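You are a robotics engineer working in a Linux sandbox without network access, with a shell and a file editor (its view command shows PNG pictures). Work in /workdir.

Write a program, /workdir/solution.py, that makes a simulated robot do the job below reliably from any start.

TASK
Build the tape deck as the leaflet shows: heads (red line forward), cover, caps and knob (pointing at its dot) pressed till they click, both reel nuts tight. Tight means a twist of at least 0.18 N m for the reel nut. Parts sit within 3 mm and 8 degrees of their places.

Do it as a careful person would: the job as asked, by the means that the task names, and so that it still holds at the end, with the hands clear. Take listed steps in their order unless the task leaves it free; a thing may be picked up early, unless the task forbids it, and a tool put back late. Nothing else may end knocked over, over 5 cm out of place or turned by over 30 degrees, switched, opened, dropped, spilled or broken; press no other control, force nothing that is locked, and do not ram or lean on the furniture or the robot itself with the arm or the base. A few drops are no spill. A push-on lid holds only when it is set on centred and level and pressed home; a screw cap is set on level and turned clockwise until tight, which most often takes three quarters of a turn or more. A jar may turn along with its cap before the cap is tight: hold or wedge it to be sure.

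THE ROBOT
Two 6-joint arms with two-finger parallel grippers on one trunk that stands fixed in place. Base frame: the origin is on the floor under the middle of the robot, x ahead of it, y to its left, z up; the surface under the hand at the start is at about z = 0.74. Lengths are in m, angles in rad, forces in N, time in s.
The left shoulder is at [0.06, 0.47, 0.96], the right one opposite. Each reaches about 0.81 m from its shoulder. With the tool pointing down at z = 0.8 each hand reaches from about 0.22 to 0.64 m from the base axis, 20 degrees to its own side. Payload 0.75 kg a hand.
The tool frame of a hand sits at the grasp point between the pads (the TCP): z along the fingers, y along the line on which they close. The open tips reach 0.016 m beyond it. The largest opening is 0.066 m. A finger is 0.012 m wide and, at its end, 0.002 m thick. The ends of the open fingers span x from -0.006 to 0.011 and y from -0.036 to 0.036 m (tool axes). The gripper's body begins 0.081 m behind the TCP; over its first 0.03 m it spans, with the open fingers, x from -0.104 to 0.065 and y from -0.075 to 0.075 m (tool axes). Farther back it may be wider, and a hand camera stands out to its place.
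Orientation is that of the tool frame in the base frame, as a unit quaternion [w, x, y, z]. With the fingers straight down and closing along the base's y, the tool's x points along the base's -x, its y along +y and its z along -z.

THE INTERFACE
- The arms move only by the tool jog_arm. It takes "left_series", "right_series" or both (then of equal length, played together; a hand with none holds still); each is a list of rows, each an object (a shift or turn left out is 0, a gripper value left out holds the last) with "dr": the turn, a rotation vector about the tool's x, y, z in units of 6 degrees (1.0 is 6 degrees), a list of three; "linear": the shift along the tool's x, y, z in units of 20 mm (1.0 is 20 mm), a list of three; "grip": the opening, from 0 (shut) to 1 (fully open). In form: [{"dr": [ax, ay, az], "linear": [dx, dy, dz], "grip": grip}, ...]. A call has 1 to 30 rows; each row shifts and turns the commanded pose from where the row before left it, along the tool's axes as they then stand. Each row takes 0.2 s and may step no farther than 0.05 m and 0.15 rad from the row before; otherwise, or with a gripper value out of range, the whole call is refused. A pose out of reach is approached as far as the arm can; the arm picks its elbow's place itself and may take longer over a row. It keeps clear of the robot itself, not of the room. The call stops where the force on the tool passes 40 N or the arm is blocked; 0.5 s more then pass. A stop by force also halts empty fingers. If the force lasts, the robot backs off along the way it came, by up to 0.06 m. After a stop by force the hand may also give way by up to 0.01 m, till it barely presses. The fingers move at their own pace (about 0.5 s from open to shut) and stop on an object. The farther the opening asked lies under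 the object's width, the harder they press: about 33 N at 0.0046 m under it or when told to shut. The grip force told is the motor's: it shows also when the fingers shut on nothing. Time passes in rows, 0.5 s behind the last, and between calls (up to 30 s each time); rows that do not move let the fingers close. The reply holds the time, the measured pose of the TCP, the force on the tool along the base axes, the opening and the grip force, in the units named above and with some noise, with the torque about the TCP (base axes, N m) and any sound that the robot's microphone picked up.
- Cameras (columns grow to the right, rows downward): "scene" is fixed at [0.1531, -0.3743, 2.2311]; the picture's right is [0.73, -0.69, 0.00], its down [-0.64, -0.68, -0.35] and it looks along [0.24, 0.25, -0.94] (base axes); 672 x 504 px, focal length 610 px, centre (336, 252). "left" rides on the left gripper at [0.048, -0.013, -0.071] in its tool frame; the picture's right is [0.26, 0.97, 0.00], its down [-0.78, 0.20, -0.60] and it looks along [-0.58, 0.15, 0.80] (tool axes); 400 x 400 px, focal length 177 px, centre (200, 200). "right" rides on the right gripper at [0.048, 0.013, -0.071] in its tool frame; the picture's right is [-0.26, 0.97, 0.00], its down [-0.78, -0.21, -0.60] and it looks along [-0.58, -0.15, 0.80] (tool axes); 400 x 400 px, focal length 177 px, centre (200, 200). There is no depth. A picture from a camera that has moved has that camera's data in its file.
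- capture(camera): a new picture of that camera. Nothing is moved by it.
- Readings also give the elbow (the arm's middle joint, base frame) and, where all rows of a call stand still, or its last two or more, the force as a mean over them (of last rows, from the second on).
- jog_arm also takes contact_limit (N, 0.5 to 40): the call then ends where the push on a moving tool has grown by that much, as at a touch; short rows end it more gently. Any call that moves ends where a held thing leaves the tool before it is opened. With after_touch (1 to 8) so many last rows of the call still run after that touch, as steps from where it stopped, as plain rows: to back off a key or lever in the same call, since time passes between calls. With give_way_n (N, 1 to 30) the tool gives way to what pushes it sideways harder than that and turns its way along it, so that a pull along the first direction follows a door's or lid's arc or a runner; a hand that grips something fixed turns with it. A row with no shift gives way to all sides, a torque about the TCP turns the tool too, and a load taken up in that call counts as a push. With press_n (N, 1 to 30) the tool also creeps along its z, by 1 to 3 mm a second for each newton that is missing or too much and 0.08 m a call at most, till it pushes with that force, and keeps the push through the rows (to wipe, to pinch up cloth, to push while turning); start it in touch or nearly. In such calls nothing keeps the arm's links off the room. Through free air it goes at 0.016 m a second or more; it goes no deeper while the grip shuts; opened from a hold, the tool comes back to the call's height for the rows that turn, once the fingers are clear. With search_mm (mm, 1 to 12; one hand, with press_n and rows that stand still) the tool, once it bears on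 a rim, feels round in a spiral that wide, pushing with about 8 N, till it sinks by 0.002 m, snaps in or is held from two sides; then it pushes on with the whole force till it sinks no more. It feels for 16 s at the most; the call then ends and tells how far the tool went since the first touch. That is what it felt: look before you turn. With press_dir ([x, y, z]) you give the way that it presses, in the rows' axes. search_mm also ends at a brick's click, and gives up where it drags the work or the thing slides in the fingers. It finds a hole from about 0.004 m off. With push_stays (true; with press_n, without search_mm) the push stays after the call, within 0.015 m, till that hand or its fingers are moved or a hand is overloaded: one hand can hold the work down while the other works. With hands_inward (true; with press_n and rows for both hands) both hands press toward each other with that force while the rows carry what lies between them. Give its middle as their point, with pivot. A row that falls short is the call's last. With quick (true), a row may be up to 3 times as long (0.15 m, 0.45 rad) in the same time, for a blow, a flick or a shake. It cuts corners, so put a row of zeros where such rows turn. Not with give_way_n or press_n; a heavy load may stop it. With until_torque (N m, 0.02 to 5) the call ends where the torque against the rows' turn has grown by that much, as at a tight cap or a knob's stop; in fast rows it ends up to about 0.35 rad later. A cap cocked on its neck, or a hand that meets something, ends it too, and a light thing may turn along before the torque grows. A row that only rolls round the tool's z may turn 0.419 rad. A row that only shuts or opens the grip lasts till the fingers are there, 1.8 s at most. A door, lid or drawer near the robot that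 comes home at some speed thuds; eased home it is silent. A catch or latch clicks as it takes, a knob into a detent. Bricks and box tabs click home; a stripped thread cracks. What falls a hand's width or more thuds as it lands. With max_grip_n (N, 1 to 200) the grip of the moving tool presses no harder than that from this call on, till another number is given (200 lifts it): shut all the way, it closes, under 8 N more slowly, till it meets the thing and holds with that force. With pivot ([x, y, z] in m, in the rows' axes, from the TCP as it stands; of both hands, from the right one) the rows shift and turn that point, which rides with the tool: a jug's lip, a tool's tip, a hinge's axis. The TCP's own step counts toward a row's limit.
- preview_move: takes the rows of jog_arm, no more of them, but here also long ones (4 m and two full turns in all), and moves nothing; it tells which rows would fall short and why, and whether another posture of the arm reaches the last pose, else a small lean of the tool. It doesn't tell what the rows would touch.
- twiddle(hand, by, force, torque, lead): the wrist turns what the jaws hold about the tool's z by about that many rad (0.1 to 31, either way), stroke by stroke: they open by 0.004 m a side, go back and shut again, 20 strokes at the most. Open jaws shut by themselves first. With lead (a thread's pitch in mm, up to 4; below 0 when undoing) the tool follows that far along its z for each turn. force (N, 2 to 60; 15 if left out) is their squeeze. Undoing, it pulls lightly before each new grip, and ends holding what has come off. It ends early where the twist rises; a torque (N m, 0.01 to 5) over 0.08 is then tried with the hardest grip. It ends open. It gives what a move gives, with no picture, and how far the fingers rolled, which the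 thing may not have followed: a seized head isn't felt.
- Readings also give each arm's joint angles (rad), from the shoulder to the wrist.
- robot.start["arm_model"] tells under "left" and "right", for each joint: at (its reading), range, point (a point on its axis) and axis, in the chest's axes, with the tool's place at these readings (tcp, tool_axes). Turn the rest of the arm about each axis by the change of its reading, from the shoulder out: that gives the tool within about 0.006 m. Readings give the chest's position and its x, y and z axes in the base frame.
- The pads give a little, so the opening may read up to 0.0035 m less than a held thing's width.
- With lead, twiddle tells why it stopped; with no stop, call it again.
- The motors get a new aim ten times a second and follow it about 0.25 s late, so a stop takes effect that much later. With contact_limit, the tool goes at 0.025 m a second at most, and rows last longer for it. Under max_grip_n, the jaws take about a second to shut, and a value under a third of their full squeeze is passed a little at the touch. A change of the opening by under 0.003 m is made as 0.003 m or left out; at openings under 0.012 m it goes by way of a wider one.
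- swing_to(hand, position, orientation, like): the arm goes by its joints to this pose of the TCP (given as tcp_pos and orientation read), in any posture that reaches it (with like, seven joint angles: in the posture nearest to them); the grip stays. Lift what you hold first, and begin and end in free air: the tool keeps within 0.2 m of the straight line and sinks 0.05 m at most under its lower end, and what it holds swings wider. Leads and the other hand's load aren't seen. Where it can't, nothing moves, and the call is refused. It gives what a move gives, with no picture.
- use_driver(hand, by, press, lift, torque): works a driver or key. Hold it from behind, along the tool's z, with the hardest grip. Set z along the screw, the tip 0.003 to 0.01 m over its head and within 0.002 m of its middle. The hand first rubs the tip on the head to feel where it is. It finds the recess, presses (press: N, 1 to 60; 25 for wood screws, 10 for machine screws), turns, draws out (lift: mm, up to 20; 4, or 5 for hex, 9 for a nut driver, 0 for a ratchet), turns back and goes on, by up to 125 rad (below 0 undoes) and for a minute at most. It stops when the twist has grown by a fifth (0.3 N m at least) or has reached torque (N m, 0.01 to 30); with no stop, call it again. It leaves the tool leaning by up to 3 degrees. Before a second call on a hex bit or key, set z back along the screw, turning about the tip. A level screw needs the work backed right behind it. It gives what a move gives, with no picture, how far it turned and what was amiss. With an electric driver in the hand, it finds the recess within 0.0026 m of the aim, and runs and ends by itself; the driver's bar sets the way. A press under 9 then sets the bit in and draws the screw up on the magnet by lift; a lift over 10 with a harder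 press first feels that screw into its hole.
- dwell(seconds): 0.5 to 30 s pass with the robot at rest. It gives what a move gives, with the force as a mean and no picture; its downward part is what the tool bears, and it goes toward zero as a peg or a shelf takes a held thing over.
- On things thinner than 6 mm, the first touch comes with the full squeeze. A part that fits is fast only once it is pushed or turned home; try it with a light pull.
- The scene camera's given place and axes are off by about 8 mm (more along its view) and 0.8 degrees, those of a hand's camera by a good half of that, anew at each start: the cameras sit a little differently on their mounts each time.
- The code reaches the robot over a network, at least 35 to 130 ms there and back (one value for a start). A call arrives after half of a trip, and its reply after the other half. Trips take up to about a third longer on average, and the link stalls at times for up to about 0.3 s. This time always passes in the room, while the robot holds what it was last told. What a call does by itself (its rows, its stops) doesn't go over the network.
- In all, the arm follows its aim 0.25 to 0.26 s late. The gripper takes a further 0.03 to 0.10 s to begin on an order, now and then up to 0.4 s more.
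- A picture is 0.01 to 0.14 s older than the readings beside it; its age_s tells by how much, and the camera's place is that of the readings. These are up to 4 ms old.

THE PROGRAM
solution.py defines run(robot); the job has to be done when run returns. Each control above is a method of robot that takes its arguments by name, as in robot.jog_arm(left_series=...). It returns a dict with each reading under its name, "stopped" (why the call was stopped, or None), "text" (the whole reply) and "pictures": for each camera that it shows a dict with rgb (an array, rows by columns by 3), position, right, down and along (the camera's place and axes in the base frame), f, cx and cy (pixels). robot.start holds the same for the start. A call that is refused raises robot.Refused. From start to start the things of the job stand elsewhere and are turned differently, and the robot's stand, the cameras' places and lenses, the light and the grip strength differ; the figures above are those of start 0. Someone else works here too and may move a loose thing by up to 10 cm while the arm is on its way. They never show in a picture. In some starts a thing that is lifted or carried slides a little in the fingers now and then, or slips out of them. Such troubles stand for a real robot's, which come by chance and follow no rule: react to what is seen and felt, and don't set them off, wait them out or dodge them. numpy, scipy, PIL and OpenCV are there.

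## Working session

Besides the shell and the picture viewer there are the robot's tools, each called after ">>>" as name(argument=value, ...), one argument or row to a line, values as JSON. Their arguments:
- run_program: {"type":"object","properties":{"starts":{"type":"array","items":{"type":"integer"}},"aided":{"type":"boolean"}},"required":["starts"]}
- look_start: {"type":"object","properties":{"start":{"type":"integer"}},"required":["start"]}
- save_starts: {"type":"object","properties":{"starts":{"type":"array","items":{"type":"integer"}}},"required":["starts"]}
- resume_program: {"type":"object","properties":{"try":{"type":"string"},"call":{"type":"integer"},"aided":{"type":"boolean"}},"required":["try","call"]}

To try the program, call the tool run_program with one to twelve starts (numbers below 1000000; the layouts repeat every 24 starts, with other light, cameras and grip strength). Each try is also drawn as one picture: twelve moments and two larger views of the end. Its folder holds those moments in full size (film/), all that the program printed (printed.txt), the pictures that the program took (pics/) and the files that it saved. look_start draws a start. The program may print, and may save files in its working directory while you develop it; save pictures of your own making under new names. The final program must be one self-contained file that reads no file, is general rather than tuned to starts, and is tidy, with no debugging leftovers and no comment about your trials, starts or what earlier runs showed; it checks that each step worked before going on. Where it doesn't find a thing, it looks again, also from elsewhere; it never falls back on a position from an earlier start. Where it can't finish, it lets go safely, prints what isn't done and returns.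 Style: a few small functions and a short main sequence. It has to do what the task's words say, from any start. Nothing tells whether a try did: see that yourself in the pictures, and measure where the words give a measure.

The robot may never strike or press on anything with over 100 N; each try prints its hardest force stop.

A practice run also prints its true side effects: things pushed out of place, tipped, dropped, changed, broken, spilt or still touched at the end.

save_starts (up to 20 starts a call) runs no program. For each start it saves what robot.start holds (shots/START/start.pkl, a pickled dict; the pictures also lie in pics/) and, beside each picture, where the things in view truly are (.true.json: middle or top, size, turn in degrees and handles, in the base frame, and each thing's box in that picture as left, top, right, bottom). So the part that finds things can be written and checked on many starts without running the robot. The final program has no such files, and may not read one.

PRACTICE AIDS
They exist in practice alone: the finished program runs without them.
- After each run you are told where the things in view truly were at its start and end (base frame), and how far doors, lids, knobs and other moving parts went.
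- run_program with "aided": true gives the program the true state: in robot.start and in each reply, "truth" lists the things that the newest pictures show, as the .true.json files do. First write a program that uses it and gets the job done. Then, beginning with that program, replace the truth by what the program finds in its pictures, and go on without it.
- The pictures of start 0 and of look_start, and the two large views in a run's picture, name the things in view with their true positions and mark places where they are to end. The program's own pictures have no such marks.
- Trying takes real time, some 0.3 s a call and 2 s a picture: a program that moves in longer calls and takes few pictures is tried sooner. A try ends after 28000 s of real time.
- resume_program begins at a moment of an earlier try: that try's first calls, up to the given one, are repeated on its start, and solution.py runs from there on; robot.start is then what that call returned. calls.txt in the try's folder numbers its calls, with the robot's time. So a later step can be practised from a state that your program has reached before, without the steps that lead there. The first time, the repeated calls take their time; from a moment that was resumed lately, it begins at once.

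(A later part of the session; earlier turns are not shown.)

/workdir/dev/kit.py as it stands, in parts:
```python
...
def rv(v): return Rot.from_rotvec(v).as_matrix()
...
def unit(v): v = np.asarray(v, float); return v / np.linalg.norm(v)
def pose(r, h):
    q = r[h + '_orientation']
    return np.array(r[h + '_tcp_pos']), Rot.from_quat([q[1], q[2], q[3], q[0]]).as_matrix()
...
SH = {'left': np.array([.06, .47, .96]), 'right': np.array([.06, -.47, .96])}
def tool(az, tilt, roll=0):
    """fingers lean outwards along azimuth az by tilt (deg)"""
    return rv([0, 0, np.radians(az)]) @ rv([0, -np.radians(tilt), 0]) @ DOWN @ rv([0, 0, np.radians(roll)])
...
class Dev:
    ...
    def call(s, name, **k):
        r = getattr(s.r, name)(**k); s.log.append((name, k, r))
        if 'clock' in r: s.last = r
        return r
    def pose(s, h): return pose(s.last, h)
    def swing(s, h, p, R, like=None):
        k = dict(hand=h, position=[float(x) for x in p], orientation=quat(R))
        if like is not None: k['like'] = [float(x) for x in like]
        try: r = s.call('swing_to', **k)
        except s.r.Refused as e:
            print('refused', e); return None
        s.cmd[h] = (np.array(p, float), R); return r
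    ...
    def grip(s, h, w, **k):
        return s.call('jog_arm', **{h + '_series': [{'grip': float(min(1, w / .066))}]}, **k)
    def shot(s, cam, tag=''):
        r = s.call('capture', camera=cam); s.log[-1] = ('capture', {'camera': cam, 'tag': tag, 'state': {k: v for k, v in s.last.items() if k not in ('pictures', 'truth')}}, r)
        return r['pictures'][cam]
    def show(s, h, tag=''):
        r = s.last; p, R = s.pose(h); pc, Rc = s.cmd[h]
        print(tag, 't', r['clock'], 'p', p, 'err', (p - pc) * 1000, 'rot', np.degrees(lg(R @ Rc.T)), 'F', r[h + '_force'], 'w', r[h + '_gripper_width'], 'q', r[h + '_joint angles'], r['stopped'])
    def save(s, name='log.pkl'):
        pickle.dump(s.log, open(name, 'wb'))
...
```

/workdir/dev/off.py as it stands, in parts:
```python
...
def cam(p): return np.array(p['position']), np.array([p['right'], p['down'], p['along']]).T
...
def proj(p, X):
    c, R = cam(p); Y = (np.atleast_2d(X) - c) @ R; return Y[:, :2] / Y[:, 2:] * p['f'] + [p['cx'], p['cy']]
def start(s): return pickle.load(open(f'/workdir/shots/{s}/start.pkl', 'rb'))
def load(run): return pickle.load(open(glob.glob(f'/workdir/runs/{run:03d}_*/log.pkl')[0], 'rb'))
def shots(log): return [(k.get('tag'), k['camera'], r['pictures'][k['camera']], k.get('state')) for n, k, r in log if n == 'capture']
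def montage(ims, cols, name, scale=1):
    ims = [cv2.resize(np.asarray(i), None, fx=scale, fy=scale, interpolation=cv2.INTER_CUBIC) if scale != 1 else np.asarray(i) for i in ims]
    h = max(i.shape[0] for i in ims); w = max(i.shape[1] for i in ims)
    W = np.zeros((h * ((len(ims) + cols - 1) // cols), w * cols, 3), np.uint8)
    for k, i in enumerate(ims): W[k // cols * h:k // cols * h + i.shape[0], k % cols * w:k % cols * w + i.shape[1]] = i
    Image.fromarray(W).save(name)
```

View /tmp/a.png

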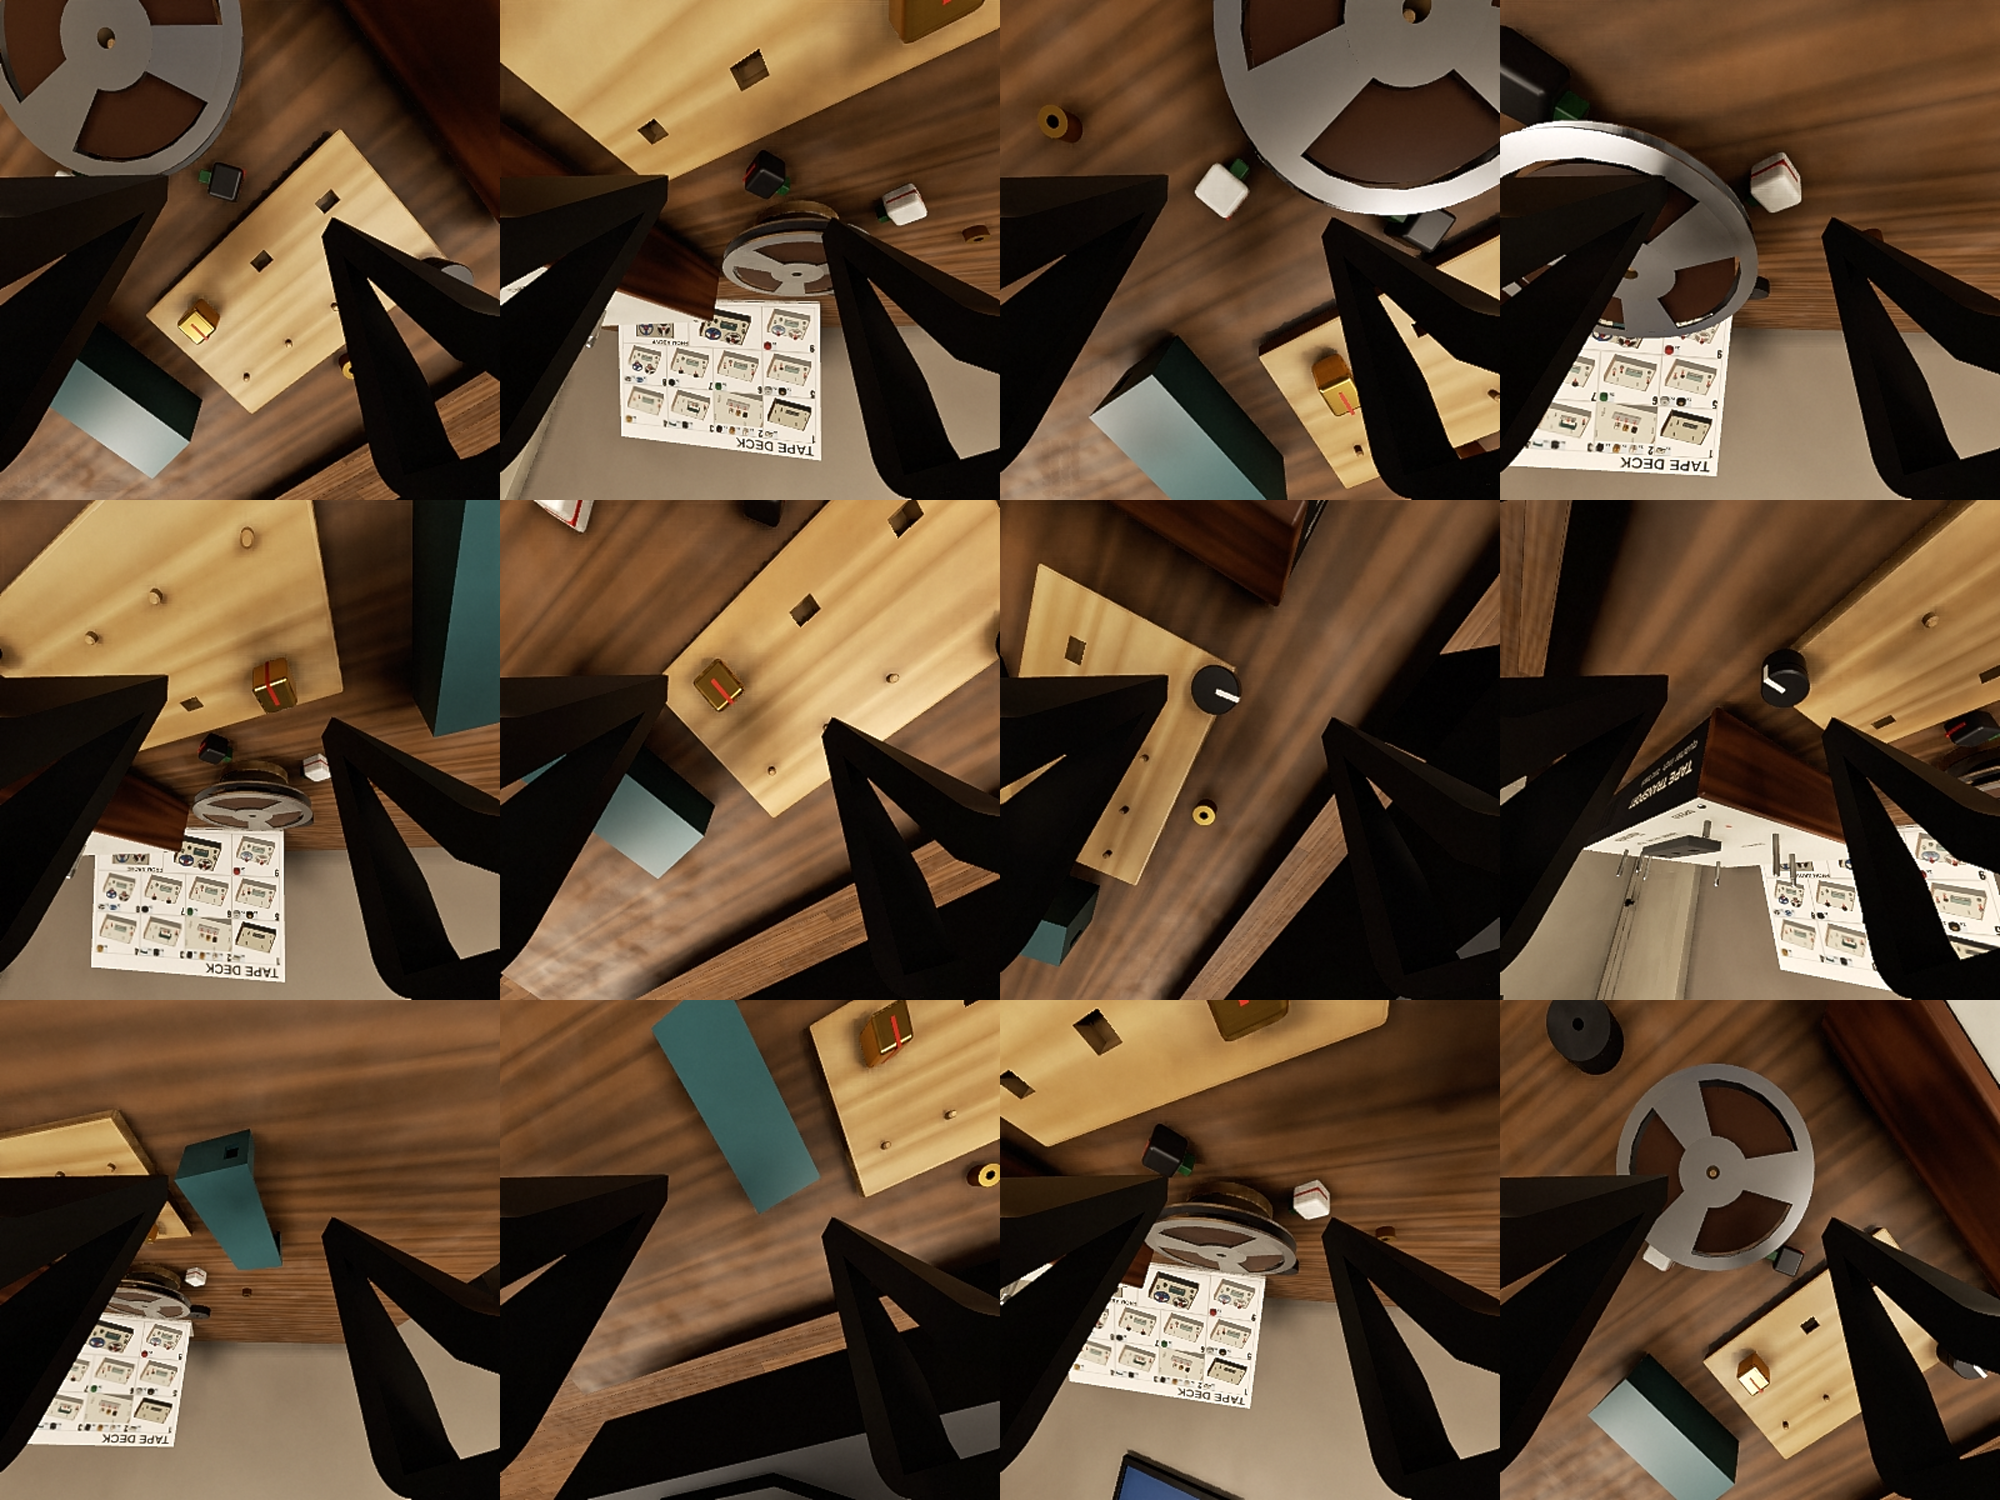

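```bash
cd /workdir && python3 -c "
exec(open('dev/off.py').read())
S={s[0]:s for s in shots(load(7))}
def crop(t,x,y,r=60,flip=False):
    im=S[t][2]['rgb']; im=np.pad(im,((r,r),(r,r),(0,0)))[y:y+2*r,x:x+2*r]
    im=(255*(im/255.)**.7).astype(np.uint8)
    return cv2.resize(im[::-1,::-1] if flip else im,(480,480),interpolation=cv2.INTER_CUBIC)
montage([crop('l9',180,160,70,1),crop('l3',180,150,35),crop('l4',220,145,35,1),crop('l5',218,148,35,1),crop('l6',175,148,35),crop('l8',228,143,35,1),crop('l8',170,260,80,1),crop('l7',170,152,35)],4,'/tmp/a.png')
montage([S[t][2]['rgb'] for t in ['r0','r3','r4','r5','w0.05','w0.03','w0.016','w0']],4,'/tmp/b.png',1.2)
"
```

```text
(no output)
```

View /tmp/a.png

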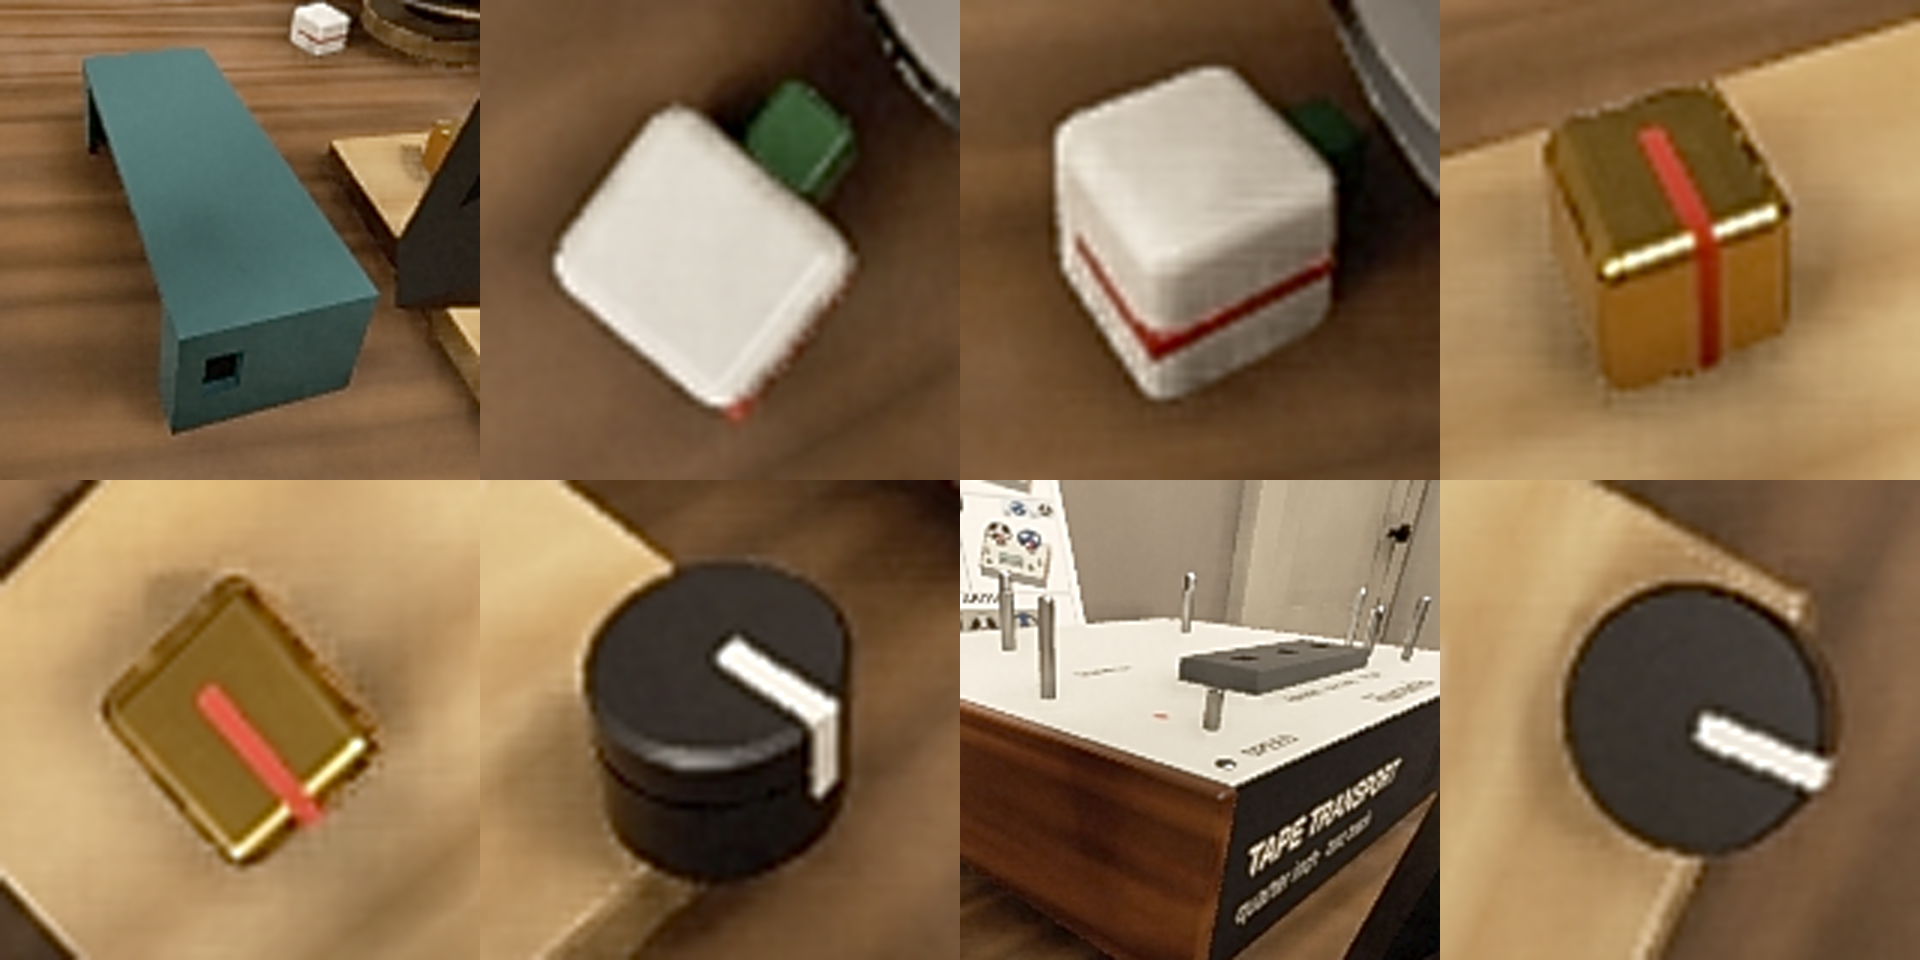

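View /tmp/b.png

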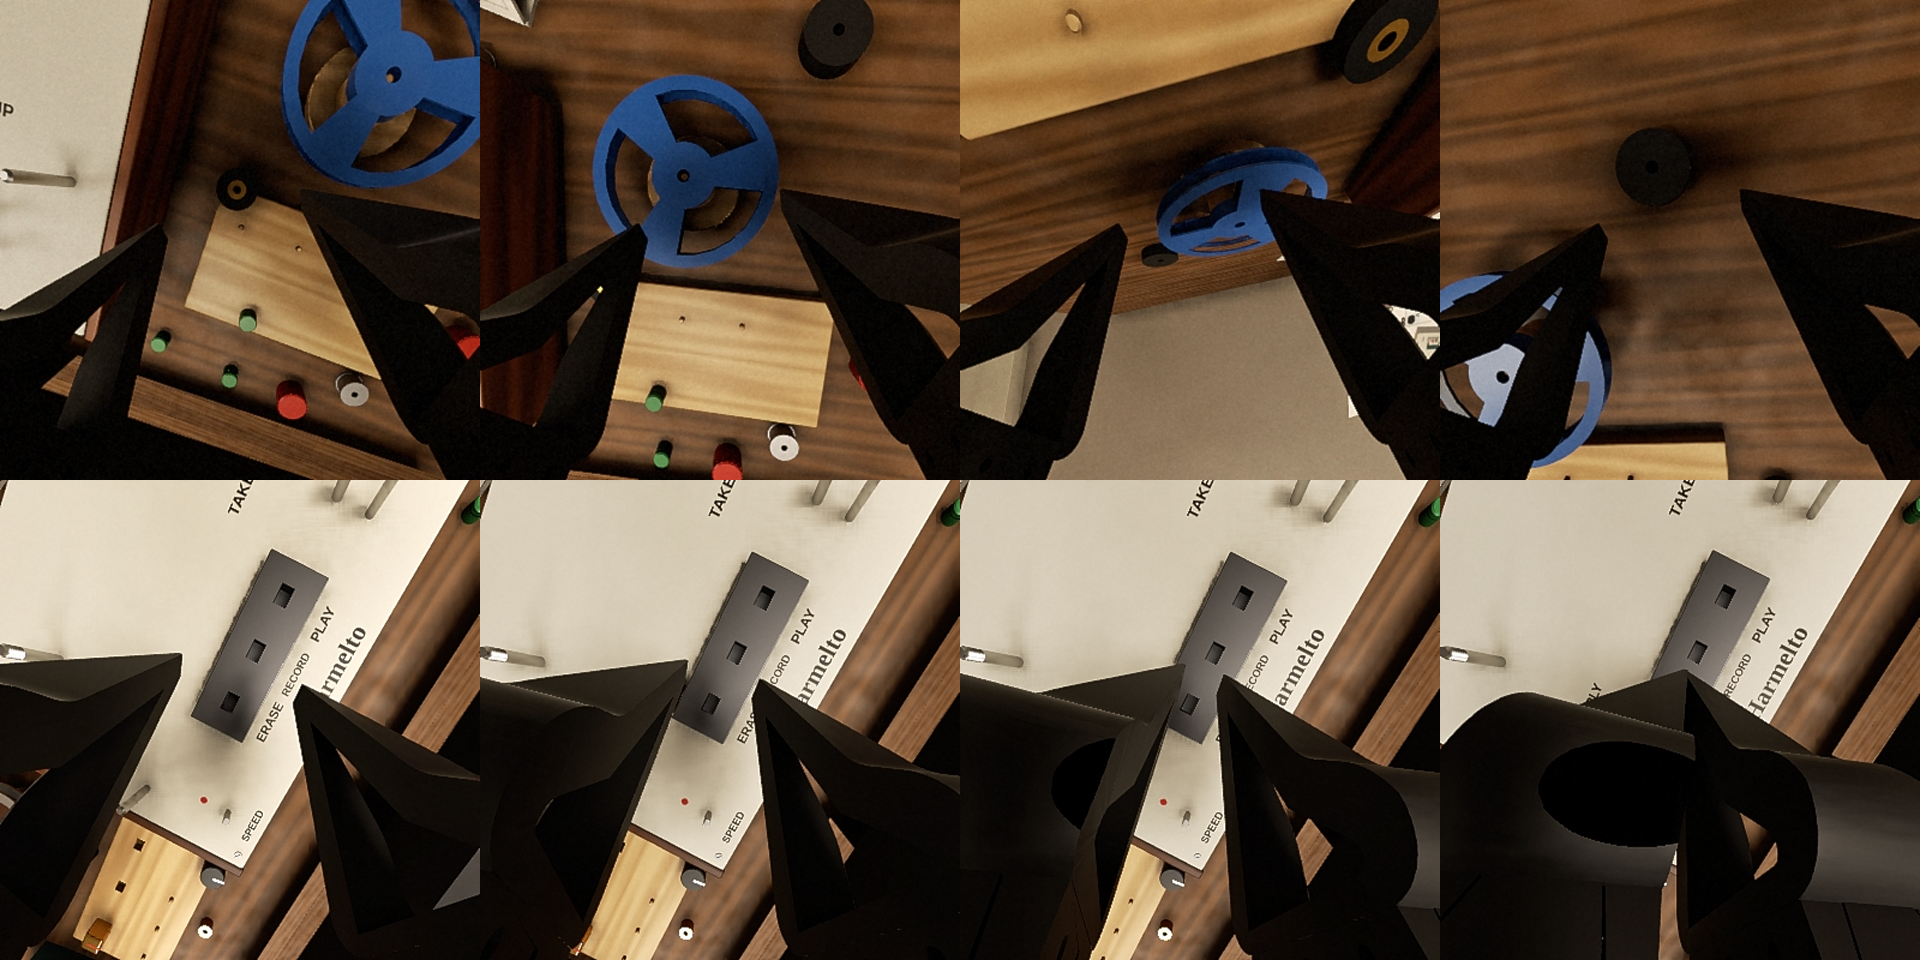

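```bash
cd /workdir && python3 -c "
exec(open('dev/off.py').read())
S={s[0]:s for s in shots(load(7))}
montage([S[t][2]['rgb'] for t in ['R0','R14']],2,'/tmp/a.png',2.4)
"
```

```text
(no output)
```

View /tmp/a.png

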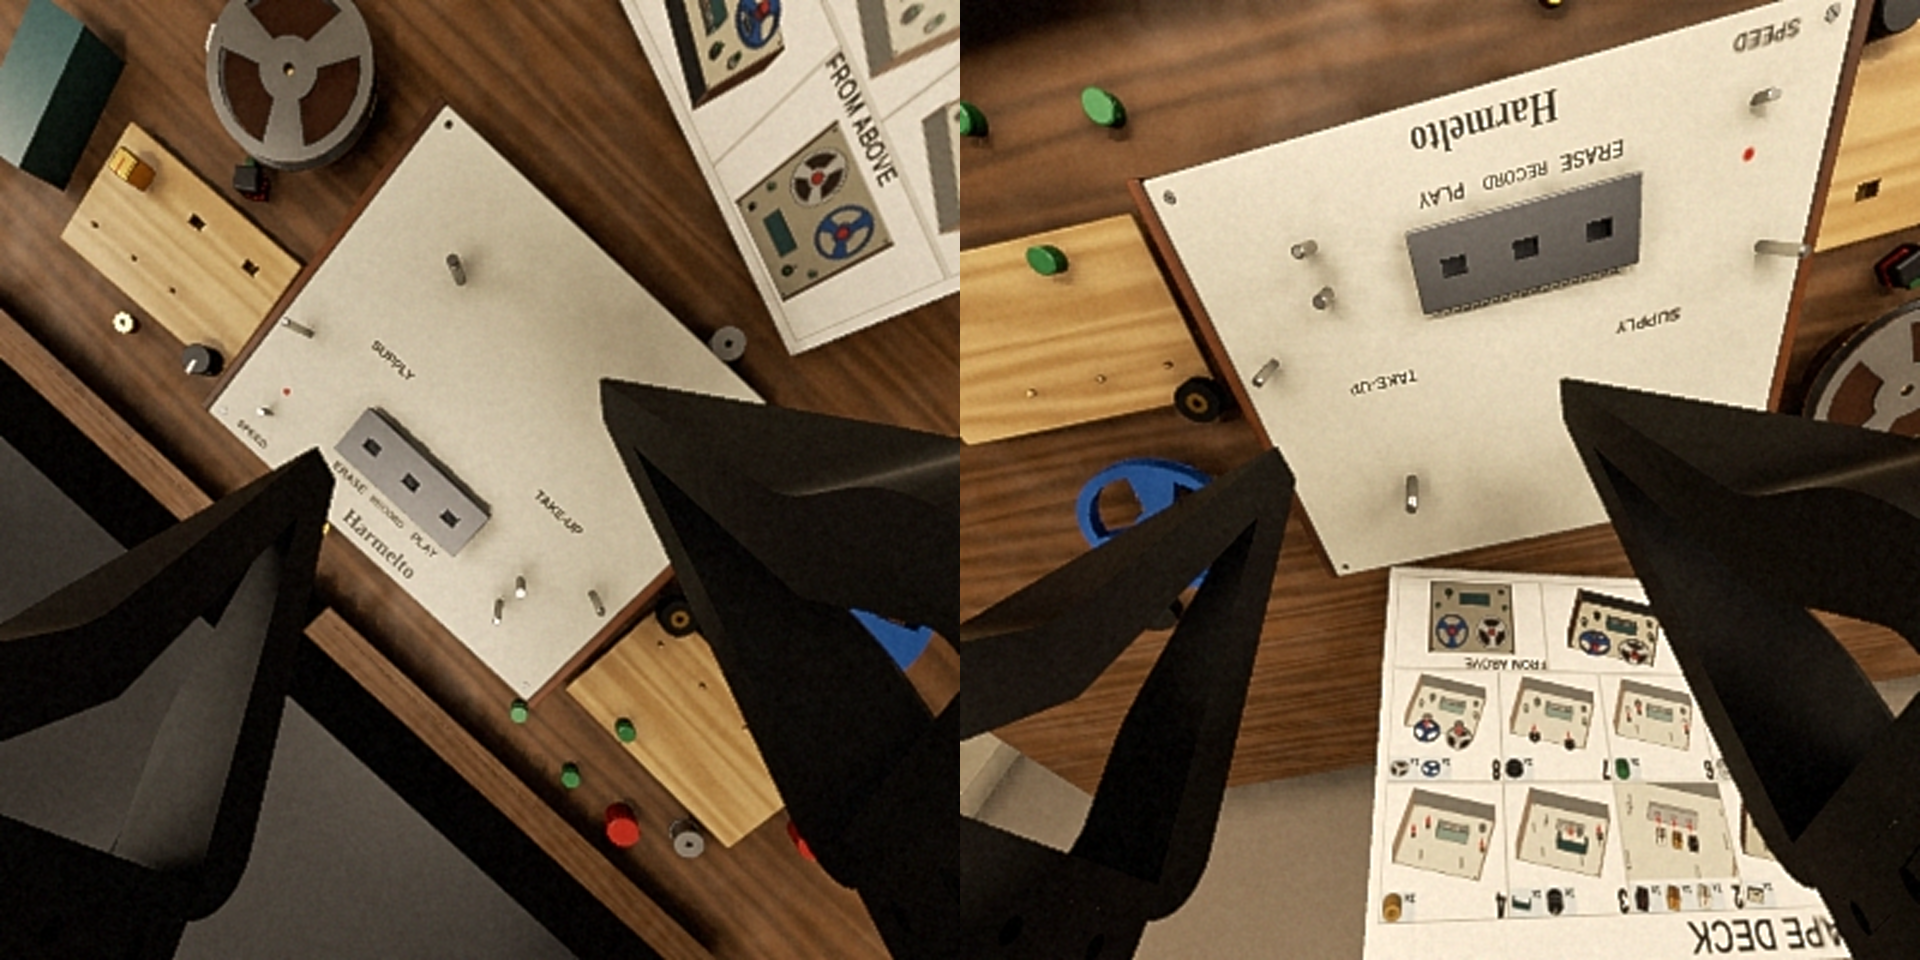

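```bash
cd /workdir && cat > dev/ba0.py <<'EOF'
exec(open('/workdir/dev/off.py').read())
from scipy.optimize import least_squares
S={s[0]:s for s in shots(load(7))}
A={'cBL':(446,105),'cFL':(213,408),'cFR':(526,701),'sBL':(449,125),'sFL':(224,410),'sFR':(526,685),'dot':(287,392),'knob':(268,411),'pL':(311,332),'spL':(462,281),'pR':(592,593),'cap':(521,578),'pin':(501,600),'bBL':(370,407),'bFL':(334,446),'bFR':(456,557),'bBR':(490,518),'kE':(371,446),'kR':(410,482),'kP':(450,518)}
B={'cFR':(1143,181),'cBR':(1339,576),'sFR':(1169,197),'sFL':(1833,13),'sBR':(1346,567),'dot':(1749,154),'knob':(1756,103),'pL':(1758,247),'spR':(1412,479),'pR':(1275,364),'cap':(1329,293),'pin':(1313,245),'bFL':(1641,172),'bBL':(1641,262),'bFR':(1406,231),'bBR':(1422,313),'kE':(1600,230),'kR':(1525,247),'kP':(1454,264)}
obs=[(S['R0'][2],{k:np.array(v)/2.4 for k,v in A.items()}),(S['R14'][2],{k:(np.array(v)-[960,0])/2.4 for k,v in B.items()})]
names=sorted(k for k in set(A)|set(B) if k[0]!='c' or k=='cap')
def pts(x):
    P={'cBL':[x[12],.17,0],'cBR':[x[12],-.17,0],'cFL':[-x[12],.17,0],'cFR':[-x[12],-.17,0]}
    for i,k in enumerate(names): P[k]=[x[14+2*i],x[15+2*i],x[13] if k[0]=='b' or k in('kE','kR','kP') else 0]
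    return P
def res(x):
    P=pts(x); r=[]
    for i,(pic,o) in enumerate(obs):
        c,R=cam(pic); c=c-[.425,-.12,.8]+x[6*i:6*i+3]; R=rv(x[6*i+3:6*i+6])@R
        for k,uv in o.items():
            Y=(np.array(P[k])-c)@R; r+=list(Y[:2]/Y[2]*pic['f']+200-uv)
    return np.r_[r,x[:12]*10]
x=np.zeros(14+2*len(names)); x[12]=.14
s=least_squares(res,x); print(np.std(s.fun),s.x[:14])
for k,v in pts(s.x).items(): print(k,np.round(np.array(v)*1e3,1))
EOF
python3 dev/ba0.py
```

```text
0.34996732723714047 [ 0.0081 -0.0356  0.0067  0.1084  0.0371 -0.0489 -0.0108 -0.0217  0.0017  0.0976  0.0305 -0.0418  0.1413  0.0085]
cBL [141.3 170.    0. ]
cBR [ 141.3 -170.     0. ]
cFL [-141.3  170.     0. ]
cFR [-141.3 -170.     0. ]
bBL [-51.9  73.6   8.5]
bBR [-52.4 -50.3   8.5]
bFL [-93.3  72.9   8.5]
bFR [-93.3 -49.9   8.5]
cap [-72.7 -99.7   0. ]
dot [-89.3 132.1   0. ]
kE [-72.6  51.9   8.5]
kP [-73.1 -27.8   8.5]
kR [-73.1  11.6   8.5]
knob [-109.7  132.4    0. ]
pL [-42.6 146.1   0. ]
pR [ -42.3 -145.7    0. ]
pin [ -97.1 -100.     0. ]
sBL [132.8 160.    0. ]
sBR [ 132.8 -160.1    0. ]
sFL [-135.2  161.4    0. ]
sFR [-132.7 -161.5    0. ]
spL [60.8 82.4  0. ]
spR [ 61.2 -84.9   0. ]
```

```bash
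cd /workdir && cat >> dev/ba0.py <<'EOF'
out=[]
for i,(pic,o) in enumerate(obs):
    x=s.x; c,R=cam(pic); c=c-[.425,-.12,.8]+x[6*i:6*i+3]; R=rv(x[6*i+3:6*i+6])@R
    gy,gx=np.meshgrid(np.linspace(.18,-.18,1440),np.linspace(.02,-.15,680))
    Y=(np.stack([gx,gy,0*gx],-1)-c)@R; uv=(Y[...,:2]/Y[...,2:]*pic['f']+200-.5).astype(np.float32)
    im=cv2.remap(pic['rgb'],uv,None,cv2.INTER_CUBIC)
    for v in range(-180,181,20): cv2.putText(im,str(v),(int((180-v)*4),12),0,.45,(0,0,255)); cv2.line(im,(int((180-v)*4),0),(int((180-v)*4),680),(0,120,255))
    for v in range(-140,21,20): cv2.putText(im,str(v),(0,int((20-v)*4)),0,.45,(0,255,255)); cv2.line(im,(0,int((20-v)*4)),(1440,int((20-v)*4)),(0,120,255))
    out.append(im)
montage(out[1:],1,'/tmp/a.png')
EOF
python3 dev/ba0.py >/dev/null
```

```text
(no output)
```

View /tmp/a.png

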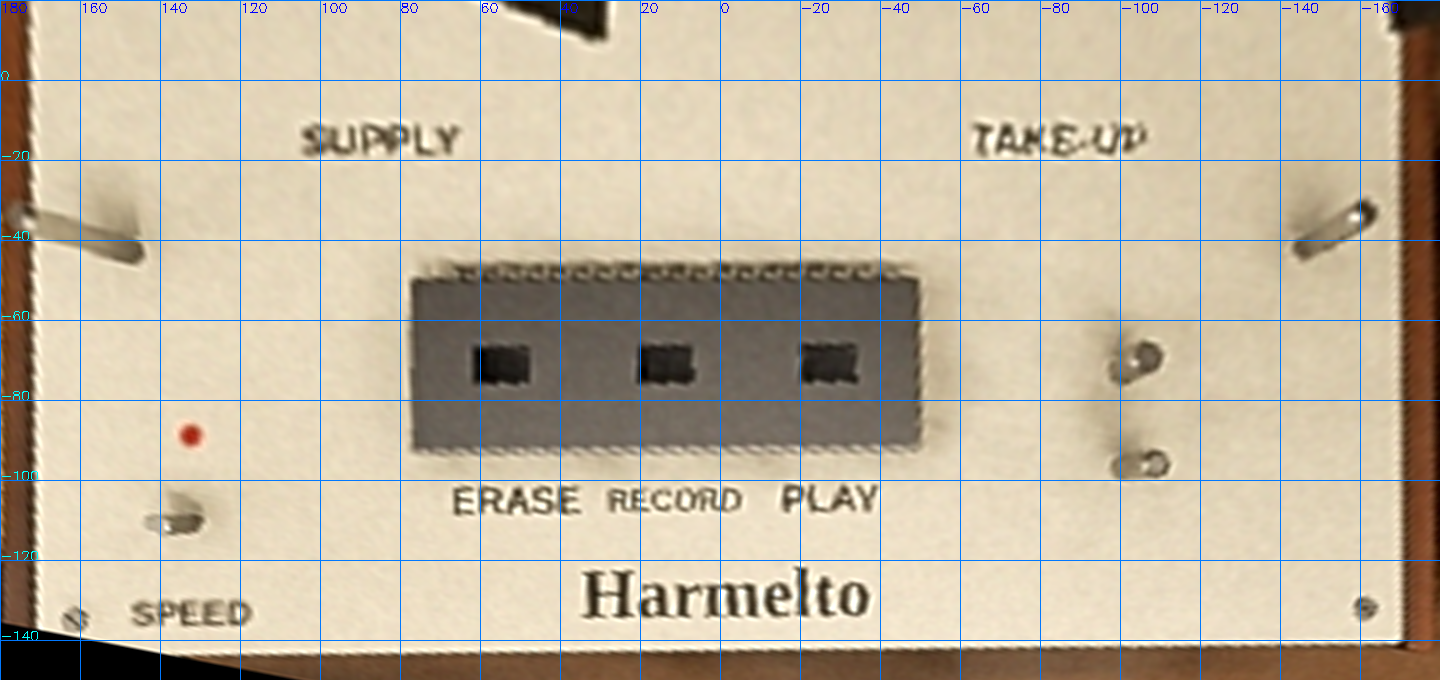

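```bash
cd /workdir && cat > dev/decks.py <<'EOF'
exec(open('/workdir/dev/off.py').read())
from scipy.optimize import minimize
res=.002; gx,gy=np.meshgrid(np.arange(1.0,.1,-res),np.arange(.75,-.85,-res),indexing='ij')
def ortho(p,z):
    uv=proj(p,np.stack([gx,gy,0*gx+z],-1).reshape(-1,3)).reshape(*gx.shape,2).astype(np.float32)-.5
    return cv2.remap(p['rgb'],uv,None,cv2.INTER_LINEAR)
out={};ims=[]
for s in range(24):
    st=start(s); im=ortho(st['pictures']['scene'],.80).astype(np.float32)
    b=np.clip(im.min(2)-50,0,60)*(im.min(2)>.6*im.max(2))
    best=None
    for yaw in np.arange(-25,25.1,1):
        k=np.zeros((240,240),np.float32)
        def rect(a,bb,v): cv2.fillConvexPoly(k,np.int32(np.round((np.array([[a,bb],[a,-bb],[-a,-bb],[-a,bb]])@rv([0,0,np.radians(yaw)])[:2,:2].T)[:,::-1]/-res*16+120*16)),v,shift=4)
        rect(.148,.176,-1); rect(.14,.168,1); rect(.132,.16,0)
        sc=cv2.filter2D(b,-1,k); i=np.unravel_index(sc.argmax(),sc.shape)
        if best is None or sc[i]>best[0]: best=(sc[i],gx[i],gy[i],yaw)
    out[s]=best[1:]; X,Y,yaw=best[1:]; R=rv([0,0,np.radians(yaw)])
    T=dict(erase=(-.072,.052),play=(-.072,-.028),knob=(-.109,.131),pL=(-.042,.144),pR=(-.042,-.144),spL=(.06,.083),spR=(.06,-.083))
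    print(s,'%.3f %.3f %3.0f'%best[1:],' '.join('%s %.2f/%.2f'%(k,*[np.linalg.norm((R@[*v,0]+[X,Y,0]-SH[h])[:2]) for h in SH]) for k,v in T.items()))
    o=ortho(st['pictures']['scene'],.745); ims.append(o)
pickle.dump(out,open('dev/decks.pkl','wb'))
EOF
python3 dev/decks.py
```

```text
0 0.532 -0.044  -1 erase 0.61/0.62 play 0.67/0.56 knob 0.53/0.67 pL 0.57/0.72 pR 0.78/0.51 spL 0.69/0.74 spR 0.80/0.63
1 0.530 -0.188   0 erase 0.73/0.52 play 0.79/0.47 knob 0.64/0.55 pL 0.67/0.60 pR 0.91/0.45 spL 0.78/0.64 spR 0.91/0.57
2 0.576 -0.000   0 erase 0.61/0.69 play 0.67/0.63 knob 0.53/0.73 pL 0.58/0.78 pR 0.78/0.58 spL 0.69/0.80 spR 0.80/0.69
3 0.424 -0.114  -1 erase 0.61/0.50 play 0.68/0.44 knob 0.52/0.55 pL 0.55/0.60 pR 0.79/0.38 spL 0.66/0.61 spR 0.79/0.50
4 0.408 -0.150   0 erase 0.63/0.46 play 0.70/0.40 knob 0.54/0.51 pL 0.57/0.56 pR 0.82/0.35 spL 0.67/0.57 spR 0.81/0.47
5 0.428 -0.112   1 erase 0.61/0.50 play 0.68/0.44 knob 0.52/0.55 pL 0.55/0.60 pR 0.80/0.39 spL 0.66/0.61 spR 0.79/0.51
6 0.782 -0.130  -4 erase 0.85/0.76 play 0.90/0.72 knob 0.77/0.78 pL 0.83/0.84 pR 1.00/0.70 spL 0.94/0.89 spR 1.04/0.82
7 0.470 -0.030   0 erase 0.56/0.60 play 0.63/0.53 knob 0.48/0.65 pL 0.51/0.69 pR 0.74/0.47 spL 0.63/0.70 spR 0.75/0.59
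8 0.466 -0.150   0 erase 0.66/0.50 play 0.73/0.44 knob 0.57/0.54 pL 0.60/0.59 pR 0.85/0.40 spL 0.71/0.62 spR 0.84/0.52
9 0.462 -0.136   0 erase 0.64/0.51 play 0.71/0.45 knob 0.56/0.55 pL 0.59/0.60 pR 0.83/0.41 spL 0.70/0.62 spR 0.83/0.53
10 0.494 -0.180   0 erase 0.70/0.50 play 0.77/0.45 knob 0.61/0.53 pL 0.64/0.58 pR 0.89/0.42 spL 0.75/0.62 spR 0.88/0.54
11 0.530 -0.196  -1 erase 0.73/0.52 play 0.80/0.47 knob 0.65/0.55 pL 0.68/0.60 pR 0.91/0.45 spL 0.79/0.64 spR 0.92/0.56
12 0.510 -0.036   0 erase 0.59/0.62 play 0.65/0.55 knob 0.51/0.66 pL 0.55/0.71 pR 0.77/0.50 spL 0.66/0.73 spR 0.78/0.62
13 0.416 -0.184   1 erase 0.67/0.44 play 0.74/0.38 knob 0.58/0.48 pL 0.60/0.53 pR 0.86/0.35 spL 0.70/0.56 spR 0.85/0.46
14 0.428 -0.020   1 erase 0.53/0.58 play 0.60/0.51 knob 0.44/0.63 pL 0.47/0.68 pR 0.71/0.45 spL 0.59/0.68 spR 0.72/0.57
15 0.506 -0.102   1 erase 0.64/0.56 play 0.71/0.50 knob 0.56/0.60 pL 0.59/0.65 pR 0.82/0.46 spL 0.70/0.68 spR 0.83/0.58
16 0.482 -0.160   0 erase 0.68/0.50 play 0.75/0.45 knob 0.59/0.54 pL 0.62/0.59 pR 0.86/0.41 spL 0.73/0.62 spR 0.86/0.53
17 0.484 -0.038   0 erase 0.58/0.60 play 0.64/0.54 knob 0.49/0.65 pL 0.53/0.69 pR 0.76/0.48 spL 0.64/0.71 spR 0.76/0.60
18 0.420 -0.116  -1 erase 0.61/0.50 play 0.68/0.44 knob 0.52/0.55 pL 0.55/0.59 pR 0.79/0.38 spL 0.66/0.61 spR 0.79/0.50
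19 0.442 -0.240   1 erase 0.73/0.42 play 0.80/0.37 knob 0.64/0.45 pL 0.66/0.50 pR 0.92/0.35 spL 0.77/0.54 spR 0.91/0.47
20 0.504 -0.190   0 erase 0.71/0.50 play 0.78/0.45 knob 0.63/0.53 pL 0.65/0.58 pR 0.90/0.42 spL 0.77/0.62 spR 0.90/0.54
21 0.516 -0.100   0 erase 0.64/0.57 play 0.71/0.51 knob 0.56/0.61 pL 0.59/0.66 pR 0.83/0.47 spL 0.71/0.69 spR 0.83/0.59
22 0.578 -0.016   0 erase 0.62/0.67 play 0.68/0.62 knob 0.54/0.71 pL 0.59/0.76 pR 0.79/0.57 spL 0.70/0.79 spR 0.81/0.69
23 0.524 -0.058   1 erase 0.62/0.61 play 0.68/0.55 knob 0.53/0.65 pL 0.57/0.70 pR 0.80/0.50 spL 0.69/0.72 spR 0.81/0.62
```

```bash
cd /workdir
cat dev/kit.py > solution.py && cat >> solution.py <<'EOF'
def run(robot):
    d = Dev(robot)
    try:
        d.swing('right', [.3, -.5, 1.05], tool(0, 0))
        h = 'left'; sc = robot.start['pictures']['scene']; a = np.array(sc['along']); print(sc['f'], a)
        P = np.array(sc['position']) + .5 * a
        z = unit(np.array([1., 0, 0]) - a * a[0]); P = P + z * .08 + np.array([.08, 0, 0])
        a = unit(P - z * .06 - sc['position']); z = unit(z - a * (a @ z))
        for tag, R in [('side', np.array([np.cross(a, z), a, z]).T), ('front', np.array([-a, np.cross(z, -a), z]).T), ('back', np.array([a, np.cross(z, a), z]).T)]:
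            for w in (.066, .012):
                if d.swing(h, P, R):
                    d.grip(h, w); d.call('dwell', seconds=.5); d.show(h, tag); d.shot('scene', tag + str(w))
    finally:
        d.save()
EOF
```

```text
(no output)
```

>>> run_program(
  starts=[3],
)

```text
start 3: the program ran to its end; ended at 2 s after 7 calls; force stops 0; side effects: none; picture: runs/008_start3/film.png
truly, at the start (base frame, m): reel table middle [0.673, 0.21, 0.748], turned 75.0 degrees; full reel middle [0.515, 0.185, 0.782], turned -115.0 degrees; reel table middle [0.617, -0.497, 0.748], turned 166.0 degrees; empty reel middle [0.501, -0.393, 0.782], turned -50.0 degrees; roller spacer middle [0.249, -0.044, 0.745], turned 59.0 degrees; guide roller middle [0.598, -0.195, 0.747], turned -178.0 degrees; roller spacer middle [0.577, 0.33, 0.745], turned 148.0 degrees; guide roller middle [0.265, -0.489, 0.747], turned -5.0 degrees; roller spacer middle [0.267, 0.21, 0.745], turned -16.0 degrees; pinch roller middle [0.411, -0.324, 0.759], turned -116.0 degrees; reel nut middle [0.233, -0.438, 0.749], turned -175.0 degrees; roller cap middle [0.246, -0.295, 0.746], turned 178.0 degrees; roller cap middle [0.306, -0.368, 0.758], turned -115.0 degrees; roller cap middle [0.234, -0.373, 0.746], turned 1.0 degrees; erase head middle [0.439, 0.191, 0.75], turned 33.0 degrees; record head middle [0.378, 0.266, 0.758], turned -88.0 degrees
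truly, at the end (base frame, m): reel table middle [0.673, 0.21, 0.748], turned 75.0 degrees; full reel middle [0.515, 0.185, 0.782], turned -115.0 degrees; reel table middle [0.617, -0.497, 0.748], turned 166.0 degrees; empty reel middle [0.501, -0.393, 0.782], turned -50.0 degrees; roller spacer middle [0.249, -0.044, 0.745], turned 59.0 degrees; guide roller middle [0.598, -0.195, 0.747], turned -178.0 degrees; roller spacer middle [0.577, 0.33, 0.745], turned 148.0 degrees; guide roller middle [0.265, -0.489, 0.747], turned -5.0 degrees; roller spacer middle [0.267, 0.21, 0.745], turned -16.0 degrees; pinch roller middle [0.411, -0.324, 0.759], turned -116.0 degrees; reel nut middle [0.233, -0.438, 0.749], turned -175.0 degrees; reel nut middle [0.345, -0.559, 0.749], turned -151.0 degrees; roller cap middle [0.246, -0.295, 0.746], turned 178.0 degrees; roller cap middle [0.306, -0.368, 0.758], turned -115.0 degrees; roller cap middle [0.234, -0.373, 0.746], turned 1.0 degrees; erase head middle [0.439, 0.191, 0.75], turned 33.0 degrees
529.4 [ 0.0573 -0.7731 -0.6317]
refused it found no way there; nothing moved
refused it found no way there; nothing moved
refused it found no way there; nothing moved
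refused it found no way there; nothing moved
refused it found no way there; nothing moved
refused it found no way there; nothing moved
```

```bash
cd /workdir && python3 -c "
exec(open('dev/off.py').read())
S=shots(load(8)); ims=[]
for tag,c,pic,st in S:
    if tag in('side0.012','back0.066'): continue
    p,R=pose(st,'left'); ax=0 if tag.startswith('side') else 1
    v,z=np.meshgrid(np.arange(-.12,.12,.00033),np.arange(.04,-.24,-.00033),indexing='ij')
    X=p+z[...,None]*R[:,2]+v[...,None]*R[:,ax]
    uv=proj(pic,X.reshape(-1,3)).reshape(*v.shape,2).astype(np.float32)-.5
    im=cv2.remap(pic['rgb'],uv,None,cv2.INTER_CUBIC); im=(255*(im/255.)**.55).astype(np.uint8)
    for k in range(-120,121,20): y=int((k+120)/.33); cv2.putText(im,str(k),(0,y),0,.45,(255,255,0)); im[min(y,len(im)-1),::4]=(0,200,255)
    for k in range(40,-240,-20): x=int((40-k)/.33); cv2.putText(im,str(k),(x,12),0,.45,(255,255,0)); im[::4,x]=(0,200,255)
    cv2.putText(im,tag,(50,50),0,1,(255,0,0)); ims.append(im)
montage(ims,2,'/tmp/a.png')
"
```

```text
Traceback (most recent call last):
  File "<string>", line 14, in <module>
    montage(ims,2,'/tmp/a.png')
    ~~~~~~~^^^^^^^^^^^^^^^^^^^^
  File "<string>", line 14, in montage
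ValueError: max() iterable argument is empty
```

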